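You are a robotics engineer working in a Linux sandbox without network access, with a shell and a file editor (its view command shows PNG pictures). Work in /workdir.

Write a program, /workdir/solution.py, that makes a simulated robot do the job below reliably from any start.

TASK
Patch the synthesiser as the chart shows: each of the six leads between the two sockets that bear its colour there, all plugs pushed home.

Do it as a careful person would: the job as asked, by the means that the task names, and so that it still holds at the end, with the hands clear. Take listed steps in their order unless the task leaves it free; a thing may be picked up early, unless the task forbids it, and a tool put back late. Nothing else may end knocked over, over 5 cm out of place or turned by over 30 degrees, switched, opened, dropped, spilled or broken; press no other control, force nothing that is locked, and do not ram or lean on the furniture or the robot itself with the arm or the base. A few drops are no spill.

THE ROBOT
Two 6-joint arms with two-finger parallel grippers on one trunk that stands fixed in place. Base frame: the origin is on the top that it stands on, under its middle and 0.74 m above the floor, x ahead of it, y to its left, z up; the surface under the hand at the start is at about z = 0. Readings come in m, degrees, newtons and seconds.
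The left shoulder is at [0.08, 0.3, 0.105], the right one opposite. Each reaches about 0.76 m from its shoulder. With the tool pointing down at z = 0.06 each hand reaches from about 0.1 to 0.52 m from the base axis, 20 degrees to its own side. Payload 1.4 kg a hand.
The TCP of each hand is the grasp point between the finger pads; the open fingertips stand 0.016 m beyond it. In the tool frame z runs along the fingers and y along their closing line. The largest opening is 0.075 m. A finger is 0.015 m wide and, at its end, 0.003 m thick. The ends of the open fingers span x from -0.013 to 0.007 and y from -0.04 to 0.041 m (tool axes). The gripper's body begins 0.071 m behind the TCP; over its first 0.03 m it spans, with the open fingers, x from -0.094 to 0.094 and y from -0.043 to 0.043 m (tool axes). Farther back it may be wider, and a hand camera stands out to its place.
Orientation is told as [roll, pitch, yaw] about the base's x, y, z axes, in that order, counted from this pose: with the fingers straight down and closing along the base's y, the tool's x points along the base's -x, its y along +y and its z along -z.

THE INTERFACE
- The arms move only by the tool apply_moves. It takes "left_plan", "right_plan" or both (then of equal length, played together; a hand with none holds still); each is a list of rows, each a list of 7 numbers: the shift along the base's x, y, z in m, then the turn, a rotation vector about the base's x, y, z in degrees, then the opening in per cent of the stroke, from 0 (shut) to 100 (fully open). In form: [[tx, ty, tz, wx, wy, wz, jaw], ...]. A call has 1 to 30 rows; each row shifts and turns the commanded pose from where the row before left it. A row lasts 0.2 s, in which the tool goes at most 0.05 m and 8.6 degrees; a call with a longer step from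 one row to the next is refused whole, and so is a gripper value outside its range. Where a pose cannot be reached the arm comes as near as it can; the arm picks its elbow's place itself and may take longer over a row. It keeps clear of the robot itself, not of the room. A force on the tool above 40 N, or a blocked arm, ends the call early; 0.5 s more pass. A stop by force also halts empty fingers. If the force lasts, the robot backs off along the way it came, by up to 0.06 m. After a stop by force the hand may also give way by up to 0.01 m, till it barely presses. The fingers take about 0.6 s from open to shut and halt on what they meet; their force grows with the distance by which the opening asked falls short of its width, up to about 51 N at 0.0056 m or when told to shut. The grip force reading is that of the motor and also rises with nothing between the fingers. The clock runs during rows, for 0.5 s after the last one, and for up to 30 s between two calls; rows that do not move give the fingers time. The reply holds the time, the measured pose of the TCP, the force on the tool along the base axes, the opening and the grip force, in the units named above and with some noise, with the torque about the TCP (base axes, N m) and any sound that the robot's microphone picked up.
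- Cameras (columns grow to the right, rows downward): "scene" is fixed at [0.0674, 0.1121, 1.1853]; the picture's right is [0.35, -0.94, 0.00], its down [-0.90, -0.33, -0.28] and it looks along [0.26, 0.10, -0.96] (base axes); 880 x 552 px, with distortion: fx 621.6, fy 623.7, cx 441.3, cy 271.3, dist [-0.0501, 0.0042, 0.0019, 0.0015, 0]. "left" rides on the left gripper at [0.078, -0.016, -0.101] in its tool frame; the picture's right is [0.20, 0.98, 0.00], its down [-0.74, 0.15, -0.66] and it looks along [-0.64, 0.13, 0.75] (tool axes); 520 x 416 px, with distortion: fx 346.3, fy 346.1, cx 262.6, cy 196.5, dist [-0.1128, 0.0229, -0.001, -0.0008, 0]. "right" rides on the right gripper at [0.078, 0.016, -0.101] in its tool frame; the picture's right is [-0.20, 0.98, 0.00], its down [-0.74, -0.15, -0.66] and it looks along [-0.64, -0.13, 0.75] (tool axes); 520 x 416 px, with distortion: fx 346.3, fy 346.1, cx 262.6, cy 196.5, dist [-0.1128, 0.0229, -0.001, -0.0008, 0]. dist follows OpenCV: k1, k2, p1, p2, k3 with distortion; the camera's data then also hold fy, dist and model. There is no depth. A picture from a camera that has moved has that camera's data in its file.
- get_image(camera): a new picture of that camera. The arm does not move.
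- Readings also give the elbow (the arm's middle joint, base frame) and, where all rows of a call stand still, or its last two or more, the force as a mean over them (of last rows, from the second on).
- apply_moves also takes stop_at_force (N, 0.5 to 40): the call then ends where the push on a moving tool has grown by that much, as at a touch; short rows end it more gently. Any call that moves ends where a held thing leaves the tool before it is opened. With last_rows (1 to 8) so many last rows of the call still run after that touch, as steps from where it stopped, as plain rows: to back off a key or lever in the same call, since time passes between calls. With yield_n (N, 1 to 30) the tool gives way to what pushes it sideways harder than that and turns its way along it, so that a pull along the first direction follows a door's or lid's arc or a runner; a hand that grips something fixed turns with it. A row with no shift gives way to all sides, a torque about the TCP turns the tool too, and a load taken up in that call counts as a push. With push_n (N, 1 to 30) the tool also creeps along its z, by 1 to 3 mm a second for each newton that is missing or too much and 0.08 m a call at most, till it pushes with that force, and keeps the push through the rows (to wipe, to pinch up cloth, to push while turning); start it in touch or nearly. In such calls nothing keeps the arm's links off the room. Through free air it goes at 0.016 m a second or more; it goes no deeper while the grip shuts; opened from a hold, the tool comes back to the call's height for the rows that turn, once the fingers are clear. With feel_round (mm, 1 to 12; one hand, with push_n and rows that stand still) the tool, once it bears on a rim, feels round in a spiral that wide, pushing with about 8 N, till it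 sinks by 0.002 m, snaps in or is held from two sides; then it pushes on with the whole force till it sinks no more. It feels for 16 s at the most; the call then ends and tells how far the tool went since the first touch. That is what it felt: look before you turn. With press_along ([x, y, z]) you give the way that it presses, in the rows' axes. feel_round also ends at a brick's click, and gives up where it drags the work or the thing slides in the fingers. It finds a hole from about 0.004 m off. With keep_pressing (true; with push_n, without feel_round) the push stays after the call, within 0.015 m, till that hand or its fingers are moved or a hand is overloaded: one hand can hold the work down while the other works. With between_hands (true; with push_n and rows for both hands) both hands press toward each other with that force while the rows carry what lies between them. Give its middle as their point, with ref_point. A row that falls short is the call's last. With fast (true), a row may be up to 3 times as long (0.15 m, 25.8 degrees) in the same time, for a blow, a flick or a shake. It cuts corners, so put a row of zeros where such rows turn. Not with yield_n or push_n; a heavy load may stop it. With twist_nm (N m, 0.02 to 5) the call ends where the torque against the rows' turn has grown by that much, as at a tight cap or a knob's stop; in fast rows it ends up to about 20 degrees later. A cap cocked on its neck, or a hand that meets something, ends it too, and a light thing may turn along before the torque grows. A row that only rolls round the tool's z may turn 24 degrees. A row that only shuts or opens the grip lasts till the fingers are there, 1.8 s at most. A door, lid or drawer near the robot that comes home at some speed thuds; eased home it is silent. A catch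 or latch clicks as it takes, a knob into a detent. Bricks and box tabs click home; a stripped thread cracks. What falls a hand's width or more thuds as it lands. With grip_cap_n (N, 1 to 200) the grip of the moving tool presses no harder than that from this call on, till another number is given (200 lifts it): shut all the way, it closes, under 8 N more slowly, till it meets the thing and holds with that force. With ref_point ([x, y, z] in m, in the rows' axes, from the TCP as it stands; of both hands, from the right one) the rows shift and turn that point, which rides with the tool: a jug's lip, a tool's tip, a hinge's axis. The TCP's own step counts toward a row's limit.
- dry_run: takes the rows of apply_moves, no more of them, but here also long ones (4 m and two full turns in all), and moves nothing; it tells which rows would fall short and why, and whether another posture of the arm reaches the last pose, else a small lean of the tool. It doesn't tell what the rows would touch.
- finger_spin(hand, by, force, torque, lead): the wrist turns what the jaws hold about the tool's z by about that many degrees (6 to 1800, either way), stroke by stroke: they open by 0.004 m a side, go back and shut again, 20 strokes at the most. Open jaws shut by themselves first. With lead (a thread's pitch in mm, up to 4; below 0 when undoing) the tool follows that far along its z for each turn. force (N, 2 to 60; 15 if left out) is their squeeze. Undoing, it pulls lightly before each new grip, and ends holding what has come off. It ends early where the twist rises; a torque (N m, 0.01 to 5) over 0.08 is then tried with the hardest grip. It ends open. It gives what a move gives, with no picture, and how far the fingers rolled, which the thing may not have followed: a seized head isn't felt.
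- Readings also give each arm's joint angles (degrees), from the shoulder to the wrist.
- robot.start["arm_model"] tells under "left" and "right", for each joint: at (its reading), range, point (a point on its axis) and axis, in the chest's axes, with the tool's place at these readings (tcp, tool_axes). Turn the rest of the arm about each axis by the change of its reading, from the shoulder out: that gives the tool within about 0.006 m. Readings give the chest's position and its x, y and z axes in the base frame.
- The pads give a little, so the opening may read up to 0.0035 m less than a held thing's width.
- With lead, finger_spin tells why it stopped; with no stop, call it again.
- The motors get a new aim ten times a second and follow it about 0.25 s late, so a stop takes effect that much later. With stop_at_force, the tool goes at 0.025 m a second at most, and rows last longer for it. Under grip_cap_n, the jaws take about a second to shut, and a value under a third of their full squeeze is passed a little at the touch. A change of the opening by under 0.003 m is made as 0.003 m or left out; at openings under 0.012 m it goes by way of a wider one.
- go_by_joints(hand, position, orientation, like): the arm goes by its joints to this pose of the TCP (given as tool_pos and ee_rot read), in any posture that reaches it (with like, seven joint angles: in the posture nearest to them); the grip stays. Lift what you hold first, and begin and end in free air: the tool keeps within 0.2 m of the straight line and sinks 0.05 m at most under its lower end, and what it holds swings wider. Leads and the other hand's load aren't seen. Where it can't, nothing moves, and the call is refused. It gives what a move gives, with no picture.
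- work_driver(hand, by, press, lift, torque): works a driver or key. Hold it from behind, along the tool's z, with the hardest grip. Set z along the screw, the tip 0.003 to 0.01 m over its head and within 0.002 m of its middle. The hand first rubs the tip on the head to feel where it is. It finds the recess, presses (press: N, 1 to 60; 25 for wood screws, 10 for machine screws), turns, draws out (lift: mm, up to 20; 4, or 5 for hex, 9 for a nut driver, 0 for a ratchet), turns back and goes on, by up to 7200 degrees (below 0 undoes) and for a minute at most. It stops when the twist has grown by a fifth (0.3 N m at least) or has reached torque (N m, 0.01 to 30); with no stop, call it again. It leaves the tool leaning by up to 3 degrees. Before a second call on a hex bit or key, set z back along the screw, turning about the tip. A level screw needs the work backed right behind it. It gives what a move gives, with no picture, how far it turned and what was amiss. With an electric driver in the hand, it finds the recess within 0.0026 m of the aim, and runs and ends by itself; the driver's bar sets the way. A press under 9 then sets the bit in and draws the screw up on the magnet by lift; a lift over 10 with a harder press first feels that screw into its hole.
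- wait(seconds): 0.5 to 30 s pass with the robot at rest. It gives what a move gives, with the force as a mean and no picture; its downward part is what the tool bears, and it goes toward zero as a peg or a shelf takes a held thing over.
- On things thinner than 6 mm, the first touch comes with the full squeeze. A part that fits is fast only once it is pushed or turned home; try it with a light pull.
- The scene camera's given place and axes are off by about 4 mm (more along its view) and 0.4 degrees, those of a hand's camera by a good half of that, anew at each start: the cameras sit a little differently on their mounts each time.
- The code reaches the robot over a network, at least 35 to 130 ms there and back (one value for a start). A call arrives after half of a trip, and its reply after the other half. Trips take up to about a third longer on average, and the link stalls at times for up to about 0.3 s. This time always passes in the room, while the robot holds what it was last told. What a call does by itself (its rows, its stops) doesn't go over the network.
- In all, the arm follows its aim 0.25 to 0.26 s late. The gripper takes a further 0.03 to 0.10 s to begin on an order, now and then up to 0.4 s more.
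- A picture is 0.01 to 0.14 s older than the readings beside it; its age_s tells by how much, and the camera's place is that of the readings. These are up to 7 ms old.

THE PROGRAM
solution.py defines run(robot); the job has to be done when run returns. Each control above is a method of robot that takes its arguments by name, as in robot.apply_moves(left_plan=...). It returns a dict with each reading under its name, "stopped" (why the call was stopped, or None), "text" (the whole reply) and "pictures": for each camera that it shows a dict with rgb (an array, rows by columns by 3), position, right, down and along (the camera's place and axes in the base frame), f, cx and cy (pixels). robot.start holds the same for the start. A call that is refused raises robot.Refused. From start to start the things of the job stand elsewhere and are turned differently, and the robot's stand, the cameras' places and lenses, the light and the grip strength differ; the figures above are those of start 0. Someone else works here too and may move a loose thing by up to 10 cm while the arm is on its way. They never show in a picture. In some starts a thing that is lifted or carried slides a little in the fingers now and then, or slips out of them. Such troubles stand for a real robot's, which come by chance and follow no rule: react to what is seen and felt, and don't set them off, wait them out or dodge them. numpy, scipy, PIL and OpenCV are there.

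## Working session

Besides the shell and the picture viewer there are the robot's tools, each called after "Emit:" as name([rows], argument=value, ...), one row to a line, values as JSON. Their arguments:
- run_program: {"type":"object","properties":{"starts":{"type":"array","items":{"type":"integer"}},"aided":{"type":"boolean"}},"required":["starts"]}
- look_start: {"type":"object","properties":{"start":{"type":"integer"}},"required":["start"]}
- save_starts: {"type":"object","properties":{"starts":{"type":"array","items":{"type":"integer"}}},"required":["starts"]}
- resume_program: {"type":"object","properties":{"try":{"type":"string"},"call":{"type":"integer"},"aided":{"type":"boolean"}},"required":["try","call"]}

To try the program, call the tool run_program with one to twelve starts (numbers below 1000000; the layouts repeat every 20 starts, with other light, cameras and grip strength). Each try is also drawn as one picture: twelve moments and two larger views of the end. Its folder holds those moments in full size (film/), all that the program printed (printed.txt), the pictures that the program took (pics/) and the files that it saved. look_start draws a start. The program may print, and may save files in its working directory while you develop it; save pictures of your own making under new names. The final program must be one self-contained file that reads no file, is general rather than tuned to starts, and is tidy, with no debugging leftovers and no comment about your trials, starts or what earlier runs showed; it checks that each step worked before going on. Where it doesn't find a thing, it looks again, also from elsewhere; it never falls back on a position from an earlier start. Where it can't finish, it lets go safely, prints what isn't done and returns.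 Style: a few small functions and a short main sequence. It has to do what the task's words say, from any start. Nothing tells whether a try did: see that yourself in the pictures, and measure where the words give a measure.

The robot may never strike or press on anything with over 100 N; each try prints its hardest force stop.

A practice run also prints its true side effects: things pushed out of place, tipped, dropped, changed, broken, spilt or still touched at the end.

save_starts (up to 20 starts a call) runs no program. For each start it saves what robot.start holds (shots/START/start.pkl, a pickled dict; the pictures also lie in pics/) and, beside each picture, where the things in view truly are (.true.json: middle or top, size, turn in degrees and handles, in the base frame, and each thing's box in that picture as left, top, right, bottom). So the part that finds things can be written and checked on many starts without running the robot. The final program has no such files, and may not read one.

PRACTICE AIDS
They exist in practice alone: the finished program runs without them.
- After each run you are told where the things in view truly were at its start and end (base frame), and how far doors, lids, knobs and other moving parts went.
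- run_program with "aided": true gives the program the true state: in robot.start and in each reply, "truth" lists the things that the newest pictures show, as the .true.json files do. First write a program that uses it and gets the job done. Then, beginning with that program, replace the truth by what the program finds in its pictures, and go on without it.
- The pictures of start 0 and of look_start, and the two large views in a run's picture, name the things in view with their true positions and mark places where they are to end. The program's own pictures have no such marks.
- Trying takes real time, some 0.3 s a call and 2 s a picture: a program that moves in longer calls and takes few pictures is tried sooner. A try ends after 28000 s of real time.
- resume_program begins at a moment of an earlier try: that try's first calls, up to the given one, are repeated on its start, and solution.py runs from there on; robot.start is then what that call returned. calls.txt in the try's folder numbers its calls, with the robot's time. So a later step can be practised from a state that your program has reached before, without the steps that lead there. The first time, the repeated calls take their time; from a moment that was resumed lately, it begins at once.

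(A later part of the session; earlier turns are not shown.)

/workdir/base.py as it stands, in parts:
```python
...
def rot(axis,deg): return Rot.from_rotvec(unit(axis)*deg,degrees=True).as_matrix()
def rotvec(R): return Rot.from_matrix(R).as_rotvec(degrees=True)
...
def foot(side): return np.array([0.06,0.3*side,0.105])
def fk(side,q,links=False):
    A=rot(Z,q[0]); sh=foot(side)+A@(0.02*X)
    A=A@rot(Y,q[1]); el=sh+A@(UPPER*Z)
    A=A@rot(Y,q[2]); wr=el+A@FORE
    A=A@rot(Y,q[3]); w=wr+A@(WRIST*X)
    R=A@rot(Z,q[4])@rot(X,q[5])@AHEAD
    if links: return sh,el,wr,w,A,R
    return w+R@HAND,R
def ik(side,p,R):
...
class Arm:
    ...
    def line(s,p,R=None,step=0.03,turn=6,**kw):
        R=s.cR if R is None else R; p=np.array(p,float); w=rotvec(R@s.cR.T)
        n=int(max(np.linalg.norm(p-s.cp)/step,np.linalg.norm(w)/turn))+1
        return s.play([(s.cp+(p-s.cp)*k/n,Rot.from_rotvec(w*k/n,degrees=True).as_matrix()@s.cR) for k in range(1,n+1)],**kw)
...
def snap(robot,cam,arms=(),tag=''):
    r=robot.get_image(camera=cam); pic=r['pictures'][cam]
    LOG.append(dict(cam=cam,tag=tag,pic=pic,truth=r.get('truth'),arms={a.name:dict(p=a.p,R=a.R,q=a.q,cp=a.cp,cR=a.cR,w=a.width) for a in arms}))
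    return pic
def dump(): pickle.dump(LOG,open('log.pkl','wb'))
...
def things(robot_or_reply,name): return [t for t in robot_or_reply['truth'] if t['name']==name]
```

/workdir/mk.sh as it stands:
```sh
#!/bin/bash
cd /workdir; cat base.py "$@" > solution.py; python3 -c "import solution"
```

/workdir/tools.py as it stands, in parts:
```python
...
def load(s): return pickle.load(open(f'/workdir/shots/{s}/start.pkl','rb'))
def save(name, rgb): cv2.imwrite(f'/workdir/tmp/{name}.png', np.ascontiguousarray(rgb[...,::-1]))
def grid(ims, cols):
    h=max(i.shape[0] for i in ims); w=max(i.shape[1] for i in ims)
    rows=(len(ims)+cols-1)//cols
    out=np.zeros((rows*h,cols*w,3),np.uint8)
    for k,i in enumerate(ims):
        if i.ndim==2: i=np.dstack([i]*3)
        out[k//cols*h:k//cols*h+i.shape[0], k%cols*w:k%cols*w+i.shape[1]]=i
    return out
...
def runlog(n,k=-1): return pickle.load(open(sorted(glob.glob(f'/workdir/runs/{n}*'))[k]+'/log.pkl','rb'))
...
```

```bash
cd /workdir && cat /tmp/bash_jobs.1000/fe3fc0778308/stdout; kill -- -$(cat /tmp/bash_jobs.1000/fe3fc0778308/pid); cat > cal3.py <<'EOF'
exec(open('base.py').read())
import pickle,math
out=pickle.load(open('tmp/cal.pkl','rb'))
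def rv(w): return cv2.Rodrigues(np.radians(np.asarray(w,float)))[0]
def prep(d):
    side=1 if d['cam']=='left' else -1; a=d['a']; q=ik(side,a['p'],a['R'])
    sh,el,wr,w,A,R=fk(side,q,True); h=w+R@np.array([0.01,0,0.07]); ax=rot(Z,q[0])@Y
    T=lambda o,ax,ms:sum(m*np.cross(p-o,-Z*9.8)@ax for m,p in ms)
    hand=[(1.0,h)]
    d['g']=np.array([0,T(sh,ax,[(1.2,(sh+el)/2),(0.4,el),(0.8,(el+wr)/2),(0.4,wr),(0.4,w)]+hand),T(el,ax,[(0.8,(el+wr)/2),(0.4,wr),(0.4,w)]+hand),T(wr,ax,[(0.4,w)]+hand),T(w,A@Z,hand),T(w,R@Z,hand)])
    d['q']=q; d['axes']=[(foot(side),Z),(sh,ax),(el,ax),(wr,ax),(w,A@Z),(w,R@Z)]
    tip=d['pc']+d['Rc']@TIP
    tw=lambda o,a:np.r_[np.cross(a,tip-o)*1000*np.pi/180,a*3]
    J=np.array([tw(o,a) for o,a in d['axes']]).T
    cR=np.array([tw(d['pc'],a) for a in R.T]).T; cp=np.r_[R,np.zeros((3,3))]
    B=np.array([tw(foot(side),a) for a in np.eye(3)]).T; Bp=np.r_[np.eye(3),np.zeros((3,3))]
    d['J']=np.hstack([J,cR,cp,J*d['g'],J*(q-[0,10,0,60,0,0])/100,B,Bp])
    d['P']=-np.column_stack([Bp[:,0],Bp[:,1],tw(d['O'],Z)])
    d['y']=np.r_[(d['O']+d['p']+d['R']@TIP-tip)*1000,rotvec(d['R']@d['Rc'].T)*3]
TIP=np.array([0,-0.017,0.135])
for D in out.values():
    for d in D: prep(d)
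if __name__=='__main__':
 for use in ([1,1,1,0,0,0,0],[1,1,1,1,0,0,0],[1,1,1,1,1,0,0],[1,1,1,1,1,1,1]):
  print('USE',use)
  pr=np.r_[[3*use[0]]*6,[0.5*use[1]]*3,[2*use[2]]*3,[1*use[3]]*6,[1*use[4]]*6,[0.5*use[5]]*3,[2*use[6]]*3]+1e-6
  for s,D in out.items():
    A=np.array([np.hstack([d['J']*(d['cam']=='left'),d['J']*(d['cam']!='left'),d['P']]) for d in D]); y=np.array([d['y'] for d in D]); w=np.ones(len(D))
    for it in range(6):
        x=np.linalg.lstsq(np.vstack([(A*w[:,None,None]).reshape(-1,63),np.diag(np.r_[.7/pr,.7/pr,0,0,0])]),np.r_[(y*w[:,None]).ravel(),np.zeros(63)],rcond=None)[0]
        o=y-A@x; w=1/(1+(np.linalg.norm(o,axis=1)/8)**2)
    isl=np.array([d['cam']=='left' for d in D]); ok=w>0.3
    for nm,m,xx in (('L',isl,x[:30]),('R',~isl,x[30:60])):
        print(s,nm,(m&~ok).sum(),'rms',np.sqrt((o[m&ok]**2).mean(0)).round(1),'dq',xx[:6].round(1),'cR',xx[6:9].round(1),'cp',xx[9:12].round(1),*(['g',xx[12:18].round(2)] if use[3] else []),*(['sc',xx[18:24].round(1)] if use[4] else []),*(['B',xx[24:30].round(1)] if use[5] else []))
    print('  panel',x[60:].round(1))
EOF
time python3 cal3.py
```

```text
bad
14 22 17
19 21 22
8 20 18
USE [1, 1, 1, 0, 0, 0, 0]
14 L 0 rms [0.7 0.5 0.6 0.9 0.9 0.4] dq [-1.2 -0.1  0.4 -0.4  0.9  1.5] cR [-0.1  0.   0.2] cp [-0.1 -1.2 -0.1]
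14 R 0 rms [0.9 0.8 0.4 0.4 0.3 0.4] dq [-1.9  0.1  0.4  3.1  0.4  4.9] cR [-0.   0.   0.3] cp [-1.1 -1.1  1.9]
  panel [ 4.4 -2.1 -0.5]
19 L 0 rms [0.8 0.9 1.  0.9 0.9 0.7] dq [-0.4  0.3 -0.   1.3  0.9  2.6] cR [-0.  -0.1  0.5] cp [ 0.1 -2.9  3.4]
19 R 0 rms [1.2 0.9 1.  0.5 0.3 0.5] dq [-0.1  0.8 -0.3  2.2 -0.3 -1.3] cR [ 0.1 -0.1 -0.1] cp [1.7 0.9 2.6]
  panel [1.4 2.1 0.7]
8 L 3 rms [1.  0.5 0.5 0.6 0.6 0.6] dq [-2.9 -0.1  0.5  2.2  1.4 -3.5] cR [-0.2 -0.1  0. ] cp [-2.3 -0.5  2.7]
8 R 12 rms [4.  5.4 3.6 4.5 2.5 2.2] dq [ 3.1  4.1 -5.   4.6 -2.2  1.3] cR [ 0.   0.5 -0.5] cp [-4.3  3.   5.9]
  panel [-16.2  21.6  -2.1]
USE [1, 1, 1, 1, 0, 0, 0]
14 L 0 rms [0.5 0.5 0.5 0.6 0.4 0.5] dq [-1.3 -0.3  0.8 -0.8  1.   1.5] cR [-0.  -0.   0.2] cp [-0.1 -1.3 -1.4] g [ 0.    0.03 -0.01  0.3  -0.87  0.26]
14 R 0 rms [0.9 0.6 0.4 0.4 0.3 0.4] dq [-1.9 -0.3  0.9  2.8  0.4  4.9] cR [-0.   0.1  0.3] cp [-1.1 -1.2  2.2] g [-0.    0.02 -0.05  0.41  0.17  0.16]
  panel [ 3.9 -2.4 -0.6]
19 L 0 rms [0.6 0.8 0.9 0.8 0.6 0.6] dq [-0.2 -0.1 -0.7  1.   1.   2.6] cR [ 0.  -0.1  0.5] cp [ 0.1 -2.9  2. ] g [-0.    0.06  0.2   0.21 -0.51  0.32]
19 R 0 rms [1.2 0.8 0.8 0.6 0.4 0.4] dq [-0.   1.  -2.2  2.1 -0.2 -1.4] cR [ 0.2 -0.1 -0.1] cp [1.8 0.8 3.5] g [ 0.   -0.01  0.25  0.37  0.3  -0.31]
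  panel [1.1 3.5 0.9]
8 L 3 rms [0.6 0.6 0.5 0.6 0.5 0.6] dq [-1.3 -0.3 -0.1  2.1  1.5 -3.6] cR [-0.2 -0.1  0. ] cp [-2.3 -0.6  2.6] g [ 0.    0.04  0.11  0.45 -0.18  0.39]
8 R 9 rms [4.9 2.6 2.9 2.7 3.9 2.4] dq [  3.3  10.1 -12.6   4.7  -1.8  -0.2] cR [-0.   0.1 -0.2] cp [-0.5  1.4  6.2] g [ 0.   -0.37  0.71  0.74 -1.26 -0.42]
  panel [-10.8  28.8  -0.4]
USE [1, 1, 1, 1, 1, 0, 0]
14 L 0 rms [0.5 0.5 0.5 0.6 0.4 0.5] dq [-1.3 -0.4  0.7 -0.9  1.   1.4] cR [-0.   0.   0.2] cp [-0.1 -1.2 -1.8] g [-0.    0.04  0.04  0.34 -0.3   0.23] sc [ 0.1 -0.1 -0.2  0.3  0.6 -0. ]
14 R 0 rms [0.8 0.6 0.4 0.4 0.4 0.4] dq [-1.7 -0.4  0.4  2.6  0.4  5. ] cR [-0.   0.1  0.3] cp [-1.  -1.2  1.6] g [-0.    0.05  0.03  0.48  0.17 -0.05] sc [-0.4 -0.4  0.1  0.7 -0.1 -0. ]
  panel [ 3.6 -2.  -0.5]
19 L 0 rms [0.6 0.7 0.9 0.8 0.6 0.6] dq [-0.1  0.1 -1.   0.8  1.   2.7] cR [ 0.  -0.1  0.5] cp [ 0.3 -2.9  1.5] g [-0.    0.04  0.25  0.24 -0.16 -0.16] sc [-0.3  0.2 -0.1  0.3  0.4 -0. ]
19 R 0 rms [0.9 0.8 0.9 0.6 0.4 0.4] dq [ 0.4  1.6 -2.3  2.2 -0.2 -1.5] cR [ 0.2 -0.1 -0.1] cp [1.9 0.8 2.8] g [-0.   -0.04  0.21  0.35  0.78  0.25] sc [-0.8  0.7  0.6  0.6  0.3  0.1]
  panel [1.6 4.1 0.9]
8 L 3 rms [0.5 0.6 0.5 0.7 0.5 0.6] dq [-0.8 -0.1 -1.   1.8  1.5 -3.6] cR [-0.2 -0.1  0. ] cp [-2.2 -0.6  2.5] g [ 0.    0.03  0.25  0.58 -0.06 -0.09] sc [-0.4  0.1  0.2  1.1  0.1 -0. ]
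8 R 8 rms [4.5 2.2 3.2 3.4 3.6 2.3] dq [  4.9  11.2 -11.    5.5  -1.1  -0.9] cR [ 0.4  0.  -0.4] cp [-0.1  2.7  5.4] g [-0.   -0.31  0.16  0.74  0.18  0.18] sc [-4.1  0.   3.2  1.   0.5  0.6]
  panel [-7.7 31.3  0.3]
USE [1, 1, 1, 1, 1, 1, 1]
14 L 0 rms [0.4 0.4 0.2 0.3 0.2 0.3] dq [-1.4  0.2  0.5 -0.5  0.8  1.3] cR [0.  0.1 0.2] cp [-0.2 -1.  -0.2] g [0.   0.04 0.04 0.49 0.32 0.15] sc [-0.1 -0.2 -0.1  0.1 -0.1  0. ] B [-0.1 -1.1 -0.  -0.1  0.6 -0.9]
14 R 0 rms [0.6 0.6 0.3 0.3 0.3 0.4] dq [-1.4  0.1 -0.2  3.4  0.6  5.2] cR [-0.   0.1  0.3] cp [-1.  -1.2  1.2] g [-0.    0.03  0.03  0.23  0.04 -0.  ] sc [-0.6 -0.2  0.1  0.2 -0.4 -0. ] B [ 0.1 -0.4 -0.   0.1 -0.6 -3.1]
  panel [ 2.  -2.  -0.5]
19 L 0 rms [0.4 0.5 0.2 0.3 0.3 0.3] dq [-0.2  0.3  0.4  1.   0.7  2.5] cR [0.2 0.  0.4] cp [-0.2 -2.3  0.8] g [-0.    0.02  0.07  0.36  0.02 -0.07] sc [-0.2 -0.  -0.2  0.1 -0.2  0. ] B [ 0.4 -0.8 -0.  -0.  -1.8 -1. ]
19 R 0 rms [0.6 0.5 0.3 0.2 0.2 0.4] dq [ 0.   0.4  0.1  2.2  0.4 -1.3] cR [ 0.1 -0.1 -0. ] cp [2.  0.4 0.8] g [ 0.    0.03 -0.    0.2   0.37  0.09] sc [-0.7 -0.   0.1 -0.1 -0.4  0. ] B [-0.2 -0.7  0.   0.   1.8 -1.4]
  panel [-1.7  1.6  0.8]
8 L 3 rms [0.4 0.5 0.4 0.4 0.4 0.4] dq [-1.5  0.1 -0.4  2.3  1.3 -3.6] cR [-0.1  0.  -0. ] cp [-2.4 -0.2  2.1] g [-0.    0.02  0.1   0.56  0.06 -0.05] sc [-0.3 -0.   0.1  0.7 -0.4 -0. ] B [  0.1  -0.6  -0.   -0.1 -19.   -2.1]
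8 R 5 rms [0.6 0.7 0.7 0.7 0.5 0.4] dq [-0.3  1.6 -0.5  3.5  0.7 -3. ] cR [-0.1 -0.2 -0. ] cp [ 1.6 -0.2  0.1] g [ 0.   -0.03  0.06  0.69  0.57  0.05] sc [-0.7  0.6  0.7  1.  -0.3 -0. ] B [-0.5 -1.  -0.   0.1 19.   1. ]
  panel [-12.6   9.1  -0.6]
real	0m1.102s
user	0m1.282s
sys	0m0.157s
```

```bash
cd /workdir
cat e5.py; echo ------; cat e6.py; echo -----; cat runs/009_start18/printed.txt | cut -c1-250; tail -20 runs/009_start18/calls.txt | cut -c1-150; ls runs/009_start18/pics runs/008_start18/pics
```

```text
def truthplug(robot,colour,near):
    r=robot.get_image(camera='scene')
    T=things(r,colour+' plug')
    if not T: print('  unseen'); return near
    t=min(T,key=lambda t:np.linalg.norm(np.array(t['centre'])-near)); print('  truth',[(t['centre'],t['yaw'],t['tilt']) for t in T]); return np.array(t['centre'])
def run(robot):
    L,R=Arm(robot,'left'),Arm(robot,'right'); A=(L,R)
    O=np.array([0.351,0.192,0.061]); PY=rot(Z,1)
    cR=Rot.from_rotvec([1.2795,1.443,1.4953],degrees=True).as_matrix(); cp=np.array([0.0015,0.0028,0.0016])
    tip=np.array([0,0,0.012])
    def cmd(p,R):
        Rr=R@cR.T; return p-R@tip-Rr@cp,Rr
    W=O+PY@np.array([-0.03,0.15,0]); n=PY@Y
    Rw=frame(-Z,-n)
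    L.joint(*cmd(W+n*0.05+Z*0.03,Rw)); truthplug(robot,'green',L.p)
    L.grip(0,grip_cap_n=3); print(L.r['left_grip_force'])
    for d,z in ((0.04,-0.015),(0.028,-0.013),(0.02,-0.006),(0.013,0),(0.006,0.002),(0.0,0.002),(-0.006,0.002)):
        L.line(*cmd(W+n*d+Z*z,Rw),step=0.004 if d<0.03 else 0.02); L.show(d); snap(robot,'left',A); truthplug(robot,'green',L.p)
    L.grip(0,grip_cap_n=200); print(L.r['left_grip_force'])
    L.line(*cmd(W+n*0.02+Z*0.0,Rw)); L.line(*cmd(W+n*0.02+Z*0.06,Rw));snap(robot,'left',A); truthplug(robot,'green',L.p)
    S=O+PY@np.array([-0.036,0.023,0]); Ri=ori(0,-3,0)
    L.joint(*cmd(S+Z*0.06,Ri)); L.show(); snap(robot,'left',A); truthplug(robot,'green',L.p)
    L.line(*cmd(S+Z*0.038,Ri)); L.show(); snap(robot,'left',A); truthplug(robot,'green',L.p)
    dump()
------
def truthplug(robot,colour,near):
    r=robot.get_image(camera='scene')
    T=things(r,colour+' plug')
    if not T: print('  unseen'); return near
    t=min(T,key=lambda t:np.linalg.norm(np.array(t['centre'])-near)); print('  truth',[(t['centre'],t['yaw'],t['tilt']) for t in T]); return np.array(t['centre'])
def run(robot):
    L,R=Arm(robot,'left'),Arm(robot,'right'); A=(L,R)
    S=np.array([0.3146,0.2144,0.061])
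    L.line(L.cp-Z*0.012,rot(Y,-19)@L.cR)
    for k in range(3):
        c=truthplug(robot,'green',L.p); d=S+Z*0.03-c
        if np.linalg.norm(d)<0.0007: break
        L.line(L.cp+d)
    snap(robot,'left',A)
    for k in range(14):
        r=L.line(L.cp-Z*0.004,step=0.002); L.show('push'); c=truthplug(robot,'green',L.p)
        if L.force[2]>30: break
    snap(robot,'left',A)
    L.line(np.r_[L.cp[:2],L.p[2]],step=0.01); L.show('relax')
    L.grip(35); L.show('open')
    L.line(L.cp+Z*0.06); truthplug(robot,'green',L.p)
    L.joint([0.26,0.2,0.22],ori(0,-15,0)); truthplug(robot,'green',L.p); snap(robot,'left',A)
    L.joint([0.26,0.35,0.2],ori(0,-15,0)); truthplug(robot,'green',L.p); snap(robot,'left',A)
    dump()
-----
  truth [([0.266, 0.4, 0.02], 45.0, 66), ([0.323, 0.215, 0.098], 90.0, 1)]
  truth [([0.266, 0.4, 0.02], 45.0, 66), ([0.316, 0.214, 0.089], 90.0, 1)]
  truth [([0.266, 0.4, 0.02], 45.0, 66), ([0.315, 0.214, 0.091], 90.0, 1)]
push left t 40.6 p [0.3064 0.2111 0.113 ] err mm [ 3.7 -1.6  1.1] deg [-0.2 -0.  -0.3] F [ 1.7 -0.2  1. ] w 0.0109 q [-22.1 -13.3  29.4  52.4   9.3 -22.2]
  truth [([0.266, 0.4, 0.02], 45.0, 66), ([0.315, 0.214, 0.09], 90.0, 1)]
push left t 42.0 p [0.3052 0.2114 0.1082] err mm [ 2.5 -1.3  0.3] deg [-0.2  0.1 -0.4] F [1.2 0.4 1.1] w 0.0109 q [-22.2 -13.4  30.5  51.5   9.4 -22.3]
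  truth [([0.266, 0.4, 0.02], 45.0, 66), ([0.314, 0.214, 0.086], 90.0, 1)]
push left t 43.4 p [0.3063 0.2114 0.1062] err mm [ 3.6 -1.3  2.3] deg [-0.3 -0.2 -0.3] F [ 1.7 -0.8  3. ] w 0.0109 q [-22.2 -13.4  31.1  50.6   9.4 -22.3]
  truth [([0.266, 0.4, 0.02], 45.0, 66), ([0.315, 0.214, 0.083], 90.0, 0)]
push left t 44.8 p [0.3061 0.2117 0.105 ] err mm [ 3.4 -1.   5.1] deg [-0.5 -0.6 -0.3] F [ 1.3 -0.8  3.8] w 0.0109 q [-22.1 -13.9  31.7  50.    9.4 -22.3]
  truth [([0.266, 0.4, 0.02], 45.0, 66), ([0.315, 0.214, 0.083], 90.0, 0)]
push left t 46.1 p [0.3063 0.2118 0.1037] err mm [ 3.6 -0.9  7.8] deg [-0.5 -0.6 -0.3] F [0.4 0.  6.1] w 0.0109 q [-22.1 -13.8  32.   49.7   9.4 -22.2]
  truth [([0.266, 0.4, 0.02], 46.0, 66), ([0.315, 0.214, 0.081], 90.0, 0)]
push left t 47.4 p [0.3065 0.212  0.1001] err mm [ 3.8 -0.7  8.2] deg [-0.5 -0.6 -0.2] F [ 0.2 -2.7 10.8] w 0.0109 q [-22.  -13.8  32.8  48.8   9.3 -22.2]
  truth [([0.266, 0.4, 0.02], 46.0, 66), ([0.315, 0.214, 0.078], 90.0, 0)]
push left t 48.8 p [0.3057 0.2111 0.0992] err mm [ 3.  -1.6 11.3] deg [-0.5 -1.  -0.4] F [ 0.8  0.  10.6] w 0.0109 q [-22.3 -14.2  33.4  48.2   9.5 -22.3]
  truth [([0.266, 0.4, 0.02], 46.0, 66), ([0.315, 0.214, 0.077], 90.0, 0)]
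push left t 50.1 p [0.3055 0.2112 0.0985] err mm [ 2.8 -1.5 14.6] deg [-0.6 -1.4 -0.4] F [-2.5  1.7 10.4] w 0.0109 q [-22.3 -14.7  34.   47.7   9.6 -22.3]
  truth [([0.266, 0.4, 0.02], 46.0, 66), ([0.315, 0.214, 0.077], 90.0, 1)]
push left t 51.5 p [0.3058 0.2116 0.0978] err mm [ 3.1 -1.1 17.9] deg [-0.6 -1.4 -0.3] F [-1.8  0.8 13.8] w 0.0109 q [-22.2 -14.7  34.2  47.5   9.5 -22.3]
  truth [([0.266, 0.4, 0.02], 46.0, 66), ([0.315, 0.214, 0.076], 90.0, 1)]
  ! None ['heard: snap']
push left t 52.8 p [0.3058 0.2119 0.0937] err mm [ 3.1 -0.8 17.8] deg [-0.7 -1.5 -0.2] F [-2.9  0.3 15. ] w 0.0109 q [-22.1 -14.7  35.2  46.4   9.5 -22.2]
  truth [([0.266, 0.4, 0.02], 46.0, 66), ([0.315, 0.214, 0.072], 90.0, 1)]
push left t 54.2 p [0.3058 0.212  0.0935] err mm [ 3.1 -0.7 21.6] deg [-0.7 -1.5 -0.3] F [-3.8  0.4 16.4] w 0.0109 q [-22.1 -14.7  35.2  46.3   9.5 -22.2]
  truth [([0.266, 0.4, 0.02], 46.0, 66), ([0.315, 0.214, 0.072], 90.0, 1)]
push left t 55.5 p [0.3058 0.2114 0.0933] err mm [ 3.1 -1.3 25.4] deg [-0.8 -1.9 -0.4] F [-4.8  1.2 19.5] w 0.0109 q [-22.3 -15.   35.6  45.8   9.6 -22.2]
  truth [([0.266, 0.4, 0.02], 46.0, 66), ([0.315, 0.214, 0.072], 90.0, 1)]
push left t 56.8 p [0.306  0.2116 0.0913] err mm [ 3.3 -1.1 27.4] deg [-0.7 -1.9 -0.4] F [-4.2  0.6 20.4] w 0.0109 q [-22.3 -14.9  35.9  45.4   9.6 -22.2]
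  truth [([0.266, 0.4, 0.02], 46.0, 66), ([0.315, 0.214, 0.072], 90.0, 0)]
push left t 58.1 p [0.3059 0.2108 0.0901] err mm [ 3.2 -1.9 30.2] deg [-0.7 -2.1 -0.5] F [-4.8  1.2 25.8] w 0.0109 q [-22.5 -14.9  36.3  45.    9.7 -22.2]
  truth [([0.266, 0.4, 0.02], 46.0, 66), ([0.315, 0.214, 0.072], 90.0, 0)]
relax left t 59.8 p [0.3068 0.2112 0.0943] err mm [ 4.1 -1.5  4.2] deg [-0.4 -1.4 -0.4] F [-5.9  2.9 -0.6] w 0.0109 q [-22.3 -14.2  34.6  46.7   9.7 -22.2]
open left t 61.8 p [0.3069 0.2114 0.0946] err mm [ 4.2 -1.3  4.5] deg [-0.4 -1.5 -0.4] F [ 0.  -0.2 -0.4] w 0.026 q [-22.3 -14.2  34.5  46.7   9.8 -22.2]
  truth [([0.266, 0.399, 0.02], 46.0, 67), ([0.316, 0.214, 0.072], 90.0, 1)]
  truth [([0.266, 0.399, 0.02], 46.0, 67), ([0.316, 0.214, 0.072], 90.0, 1)]
  truth [([0.266, 0.399, 0.02], 46.0, 67), ([0.316, 0.214, 0.072], 90.0, 1)]
72 52.9 s get_image
73 54.2 s apply_moves
74 54.3 s get_image
75 55.5 s apply_moves
76 55.6 s get_image
77 56.8 s apply_moves
78 56.9 s get_image
79 58.1 s apply_moves
80 58.2 s get_image
81 58.4 s get_image
82 59.8 s apply_moves
83 61.8 s apply_moves
84 63.0 s apply_moves
85 63.1 s get_image
86 64.5 s apply_moves
87 64.6 s get_image
88 64.7 s get_image
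89 66.4 s apply_moves
90 66.5 s get_image
91 66.7 s get_image
runs/008_start18/pics:
021_scene.json
021_scene.png
024_left.json
024_left.png
025_scene.json
025_scene.png
027_left.json
027_left.png
028_scene.json
028_scene.png
030_left.json
030_left.png
031_scene.json
031_scene.png
033_left.json
033_left.png
034_scene.json
034_scene.png
036_left.json
036_left.png
037_scene.json
037_scene.png
039_left.json
039_left.png
040_scene.json
040_scene.png
042_left.json
042_left.png
043_scene.json
043_scene.png
047_left.json
047_left.png
048_scene.json
048_scene.png
050_left.json
050_left.png
051_scene.json
051_scene.png
053_left.json
053_left.png
054_scene.json
054_scene.png

runs/009_start18/pics:
056_scene.json
056_scene.png
058_scene.json
058_scene.png
060_scene.json
060_scene.png
061_left.json
061_left.png
063_scene.json
063_scene.png
065_scene.json
065_scene.png
067_scene.json
067_scene.png
069_scene.json
069_scene.png
071_scene.json
071_scene.png
073_scene.json
073_scene.png
075_scene.json
075_scene.png
077_scene.json
077_scene.png
079_scene.json
079_scene.png
081_scene.json
081_scene.png
083_scene.json
083_scene.png
085_scene.json
085_scene.png
087_scene.json
087_scene.png
089_scene.json
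089_scene.png
090_left.json
090_left.png
094_scene.json
094_scene.png
096_scene.json
096_scene.png
097_left.json
097_left.png
099_scene.json
099_scene.png
100_left.json
100_left.png
```

```bash
cd /workdir && cat > e8.py <<'EOF'
def tp(robot,colour,near):
    r=robot.get_image(camera='scene')
    T=things(r,colour+' plug')
    t=min(T,key=lambda t:np.linalg.norm(np.array(t['centre'])-near)); return np.array(t['centre']),t['tilt'],t['yaw']
def run(robot):
    L,R=Arm(robot,'left'),Arm(robot,'right'); A=(L,R)
    S=np.array([0.3155,0.2142,0.061])
    L.line(L.cp-Z*0.012,rot(Y,-19)@L.cR)
    for k in range(3):
        c=tp(robot,'green',L.p)[0]; d=S+Z*0.03-c
        if np.linalg.norm(d)<0.0007: break
        L.line(L.cp+d)
    p0=L.cp.copy()
    for d in [Y*k for k in (-4,-3,-2,-1,1,2,3,4)]+[X*k for k in (-4,-3,-2,-1,1,2,3,4)]:
        L.line(p0+d/1000+Z*0.006); L.line(p0+d/1000-Z*0.002,step=0.004); a=tp(robot,'green',L.p)
        L.line(L.cp-Z*0.011,step=0.003); b=tp(robot,'green',L.p)
        print(d,((a[0]-S)*1000).round(1),a[1],'->',((b[0]-S)*1000).round(1),b[1:],L.force,((L.p-L.cp)*1000).round(1))
        snap(robot,'left',A)
        L.line(L.cp+Z*0.02,step=0.005)
    dump()
EOF
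./mk.sh e8.py
```

```text
(no output)
```

Emit:
resume_program(try="008_start18", call=45, aided=true)

```text
start 18: the program ran to its end; ended at 128 s after 119 calls; force stops 0; side effects: patch lead green b is still touched; patch lead green is still touched; picture: runs/011_start18/film.png
truly, at the start (base frame, m): red lead middle [0.491, -0.19, 0.003]; red plug middle [0.383, -0.188, 0.006], turned 98.0 degrees; red plug middle [0.388, -0.223, 0.006], turned 98.0 degrees; yellow lead middle [0.339, 0.502, 0.012]; yellow plug middle [0.232, 0.517, 0.015], turned 91.0 degrees; yellow plug middle [0.232, 0.482, 0.015], turned 91.0 degrees; blue lead middle [0.581, -0.237, 0.003]; blue plug middle [0.474, -0.258, 0.006], turned 111.0 degrees; blue plug middle [0.487, -0.291, 0.006], turned 111.0 degrees; green lead middle [0.34, 0.432, 0.012]; green plug middle [0.233, 0.447, 0.015], turned 91.0 degrees; green plug middle [0.233, 0.412, 0.015], turned 91.0 degrees; purple lead middle [0.603, -0.427, 0.003]; purple plug middle [0.515, -0.363, 0.006], turned 63.0 degrees; purple plug middle [0.5, -0.394, 0.006], turned 63.0 degrees; orange lead middle [0.349, -0.028, 0.012]
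truly, at the end (base frame, m): red lead middle [0.491, -0.19, 0.003]; red plug middle [0.383, -0.188, 0.006], turned 98.0 degrees; red plug middle [0.388, -0.223, 0.006], turned 98.0 degrees; yellow lead middle [0.339, 0.502, 0.012]; yellow plug middle [0.232, 0.517, 0.015], turned 91.0 degrees; yellow plug middle [0.232, 0.482, 0.015], turned 91.0 degrees; blue lead middle [0.581, -0.237, 0.003]; blue plug middle [0.474, -0.258, 0.006], turned 111.0 degrees; blue plug middle [0.487, -0.291, 0.006], turned 111.0 degrees; green lead middle [0.361, 0.295, 0.094]; green plug middle [0.267, 0.398, 0.021], turned 43.0 degrees; green plug middle [0.317, 0.214, 0.096], turned 90.0 degrees; purple lead middle [0.603, -0.427, 0.003]; purple plug middle [0.515, -0.363, 0.006], turned 63.0 degrees; purple plug middle [0.5, -0.394, 0.006], turned 63.0 degrees; orange lead middle [0.349, -0.028, 0.012]
[-0. -4. -0.] [-2.5 -4.2 30. ] 1 -> [-2.5 -4.2 25. ] (0, 90.0) [ 1.6 -1.2  9.3] [ 2.8 -1.3  6.3]
[-0. -3. -0.] [-1.5 -4.2 29. ] 1 -> [-2.5 -4.2 25. ] (0, 90.0) [ 1.8 -1.1  7.9] [ 2.4 -1.7  6.3]
[-0. -2. -0.] [-1.5 -3.2 31. ] 0 -> [-1.5 -3.2 25. ] (0, 90.0) [ 0.6 -0.8  7.2] [ 3.2 -3.   6.4]
[-0. -1. -0.] [-1.5 -3.2 30. ] 0 -> [-1.5 -3.2 25. ] (0, 90.0) [-0.2 -0.4  8.9] [ 3.3 -2.7  6.1]
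[0. 1. 0.] [-0.5  0.8 30. ] 1 -> [-0.5 -0.2 22. ] (0, 90.0) [ 0.8 -0.3  4.2] [ 4.5 -2.2  3.2]
[0. 2. 0.] [-2.5  1.8 28. ] 1 -> [-2.5  1.8 25. ] (0, 90.0) [-4.   0.8  5.8] [ 2.5 -0.5  6.1]
[0. 3. 0.] [-0.5  2.8 27. ] 1 -> [-1.5  2.8 25. ] (0, 90.0) [ 1.7 -2.3  7.6] [ 3.7 -0.6  6.4]
[0. 4. 0.] [-2.5  3.8 28. ] 1 -> [-1.5  2.8 25. ] (0, 90.0) [ 2.3 -1.6  7.9] [ 3.6 -1.2  6.3]
[-4. -0. -0.] [-5.5 -0.2 27. ] 1 -> [-6.5 -0.2 25. ] (1, 90.0) [ 2.1 -2.3  9. ] [ 2.7 -1.8  6.2]
[-3. -0. -0.] [-5.5 -1.2 28. ] 1 -> [-4.5 -1.2 25. ] (0, 90.0) [ 0.6 -1.4  7.4] [ 3.5 -1.6  6.3]
[-2. -0. -0.] [-4.5 -1.2 27. ] 1 -> [-4.5 -1.2 25. ] (1, 90.0) [-0.1 -1.5 12. ] [ 2.6 -1.5  6.1]
[-1. -0. -0.] [-3.5 -1.2 27. ] 1 -> [-3.5 -1.2 25. ] (0, 90.0) [-1.2 -0.3  6.6] [ 2.5 -1.2  6.3]
[1. 0. 0.] [-1.5 -1.2 28. ] 1 -> [-0.5 -0.2 21. ] (0, 90.0) [ 1.2 -0.7  4.7] [ 3.6 -0.8  2.1]
[2. 0. 0.] [ 0.5 -0.2 28. ] 1 -> [-0.5 -0.2 20. ] (1, 90.0) [ 1.8 -1.9  8.5] [ 3.2 -0.9  1.6]
[3. 0. 0.] [ 1.5 -0.2 27. ] 1 -> [-0.5 -0.2 21. ] (1, 90.0) [0.4 0.3 5.3] [ 1.8 -1.4  2.5]
[4. 0. 0.] [ 2.5 -0.2 26. ] 1 -> [ 2.5 -0.2 25. ] (0, 90.0) [ 1.4 -1.4 11.5] [ 3.8 -0.8  6.1]
```

```bash
cd /workdir && python3 -c "
from tools import *
L=runlog('011')
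ims=[cv2.resize(e['pic']['rgb'][70:230,210:350],None,fx=3,fy=3,interpolation=cv2.INTER_CUBIC) for e in L]
save('s',grid([ims[i] for i in (0,3,4,7,8,11,13,15)],4)); save('t',cv2.resize(L[0]['pic']['rgb'],None,fx=2,fy=2))
"
```

```text
(no output)
```

View /workdir/tmp/s.png

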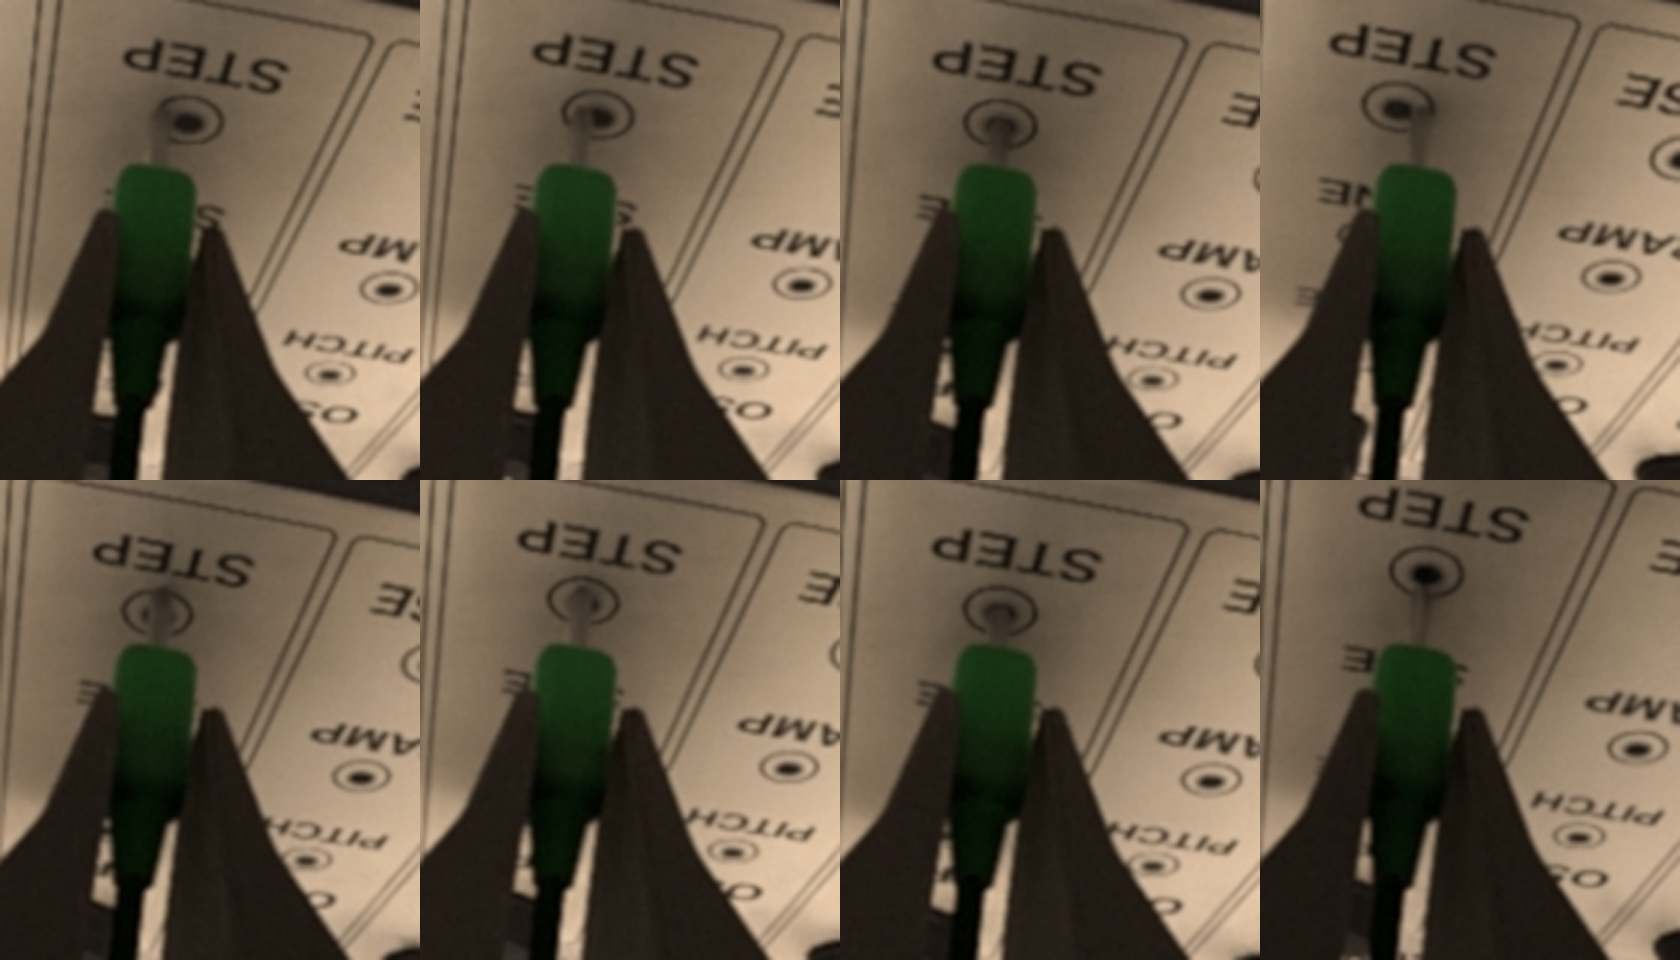

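View /workdir/tmp/t.png

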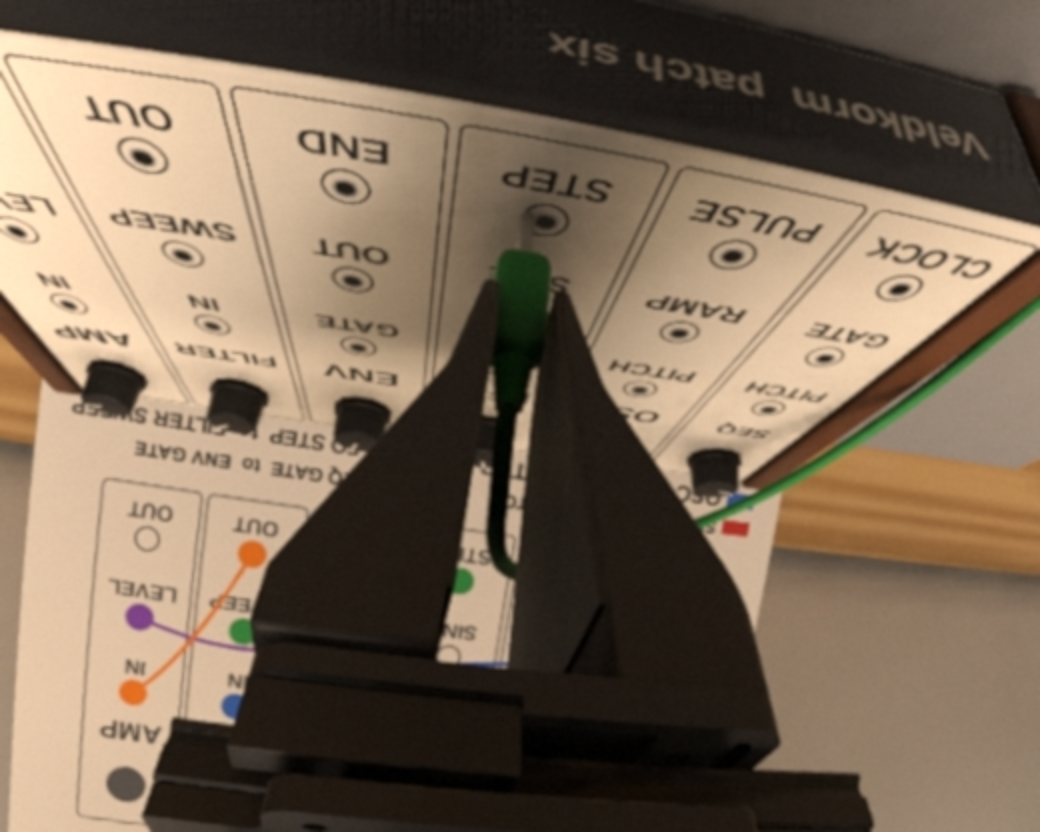

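Emit:
save_starts(starts=[100,101,102,103,104,105,106,107,108,109,110,111,112,113,114,115,116,117,118,119])

```text
shots/100: start.pkl, pics/000_scene.true.json, pics/000_right.true.json, pics/000_left.true.json
shots/101: start.pkl, pics/000_scene.true.json, pics/000_right.true.json, pics/000_left.true.json
shots/102: start.pkl, pics/000_scene.true.json, pics/000_right.true.json, pics/000_left.true.json
shots/103: start.pkl, pics/000_scene.true.json, pics/000_right.true.json, pics/000_left.true.json
shots/104: start.pkl, pics/000_scene.true.json, pics/000_right.true.json, pics/000_left.true.json
shots/105: start.pkl, pics/000_scene.true.json, pics/000_right.true.json, pics/000_left.true.json
shots/106: start.pkl, pics/000_scene.true.json, pics/000_right.true.json, pics/000_left.true.json
shots/107: start.pkl, pics/000_scene.true.json, pics/000_right.true.json, pics/000_left.true.json
shots/108: start.pkl, pics/000_scene.true.json, pics/000_right.true.json, pics/000_left.true.json
shots/109: start.pkl, pics/000_scene.true.json, pics/000_right.true.json, pics/000_left.true.json
shots/110: start.pkl, pics/000_scene.true.json, pics/000_right.true.json, pics/000_left.true.json
shots/111: start.pkl, pics/000_scene.true.json, pics/000_right.true.json, pics/000_left.true.json
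shots/112: start.pkl, pics/000_scene.true.json, pics/000_right.true.json, pics/000_left.true.json
shots/113: start.pkl, pics/000_scene.true.json, pics/000_right.true.json, pics/000_left.true.json
shots/114: start.pkl, pics/000_scene.true.json, pics/000_right.true.json, pics/000_left.true.json
shots/115: start.pkl, pics/000_scene.true.json, pics/000_right.true.json, pics/000_left.true.json
shots/116: start.pkl, pics/000_scene.true.json, pics/000_right.true.json, pics/000_left.true.json
shots/117: start.pkl, pics/000_scene.true.json, pics/000_right.true.json, pics/000_left.true.json
shots/118: start.pkl, pics/000_scene.true.json, pics/000_right.true.json, pics/000_left.true.json
shots/119: start.pkl, pics/000_scene.true.json, pics/000_right.true.json, pics/000_left.true.json
```

```bash
cd /workdir; python3 -c "
from tools import *
S=list(range(20))+list(range(100,120))
ims=[cv2.resize(load(s)['pictures']['right']['rgb'][:330],None,fx=0.5,fy=0.5,interpolation=cv2.INTER_AREA) for s in S]
save('s',grid(ims,8))
"
```

```text
(no output)
```

View /workdir/tmp/s.png

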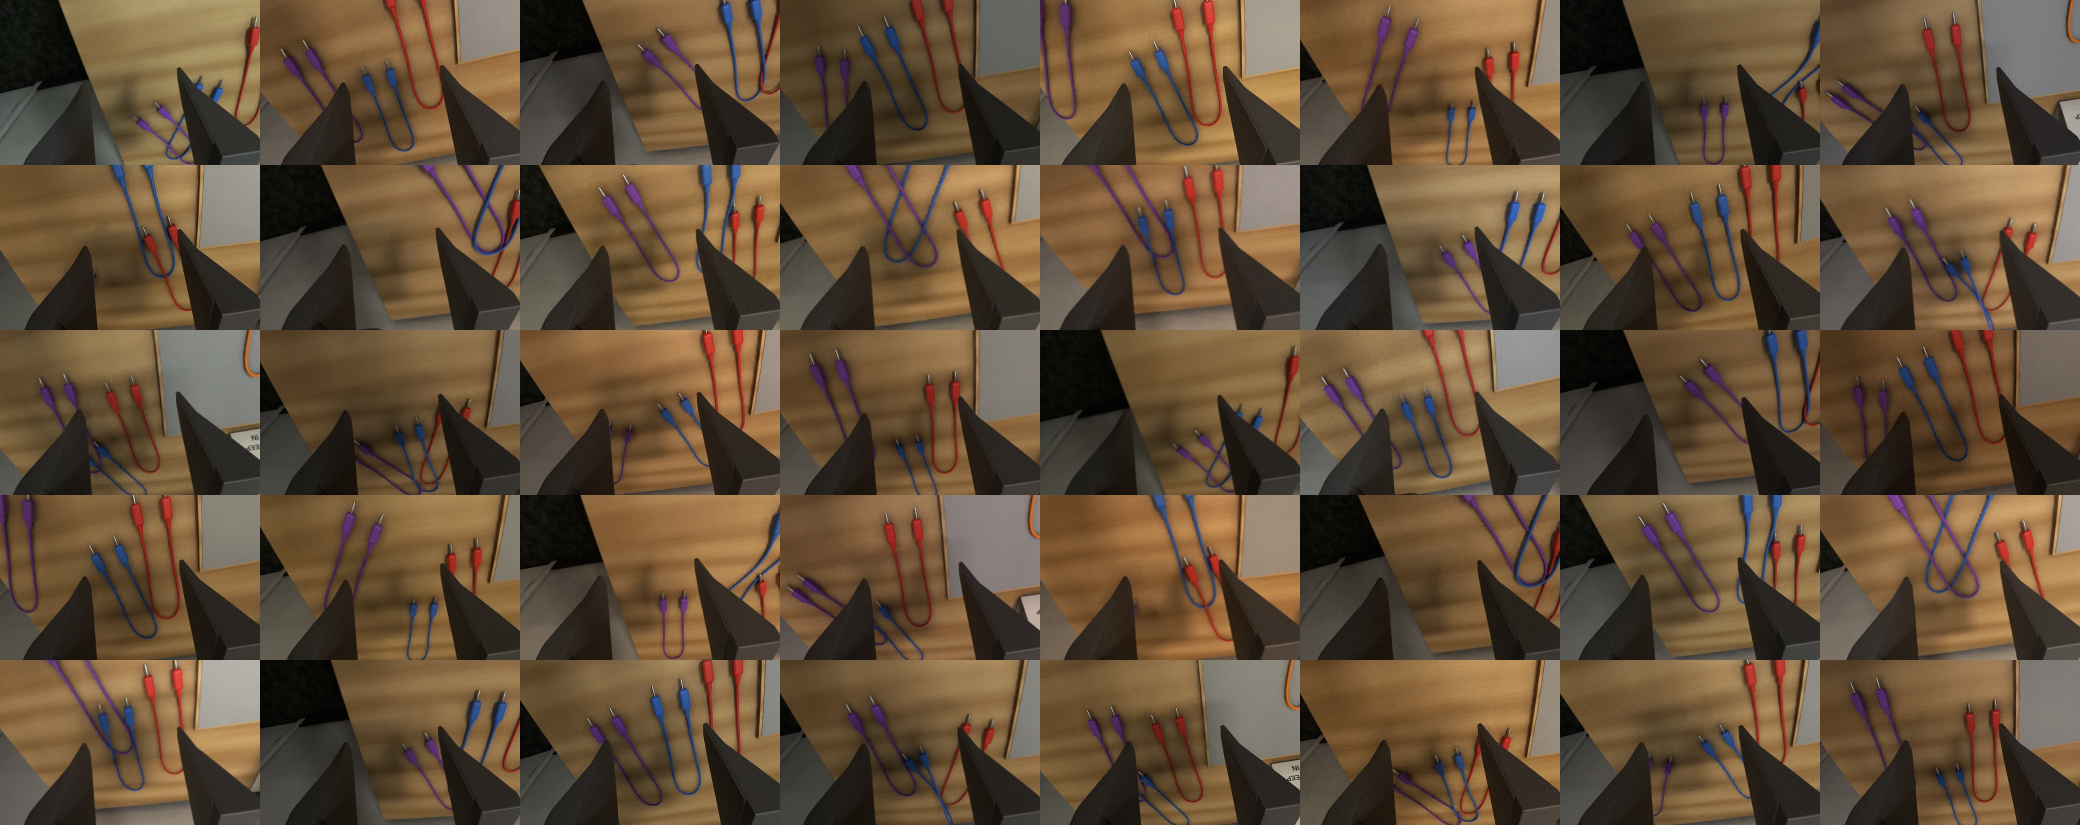

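```bash
cd /workdir && cat > col1.py <<'EOF'
from tools import *
np.set_printoptions(precision=2,suppress=True,linewidth=200)
ims=[]
for k in range(3):
  L=runlog('010',k)
  for cam in ('left','right'):
    H=np.zeros((500,500))
    for e in L:
        if e['cam']!=cam: continue
        im=cv2.GaussianBlur(e['pic']['rgb'],(0,0),1).astype(float).reshape(-1,3)
        im=im[(im.max(1)>45)]
        s=im.sum(1); u=(im[:,0]-im[:,1])/s; v=(im[:,0]+im[:,1]-2*im[:,2])/s/np.sqrt(3)
        H+=np.histogram2d(-v,u,bins=500,range=[[-0.8,0.8],[-0.7,0.9]])[0]
    g=(np.clip(np.log1p(H)/7,0,1)*255).astype(np.uint8); g=cv2.applyColorMap(g,cv2.COLORMAP_INFERNO)[...,::-1].copy()
    cv2.drawMarker(g,(int(0.7/1.6*500),250),(0,255,0)); ims.append(g)
save('s',grid(ims,3))
EOF
python3 col1.py
```

```text
(no output)
```

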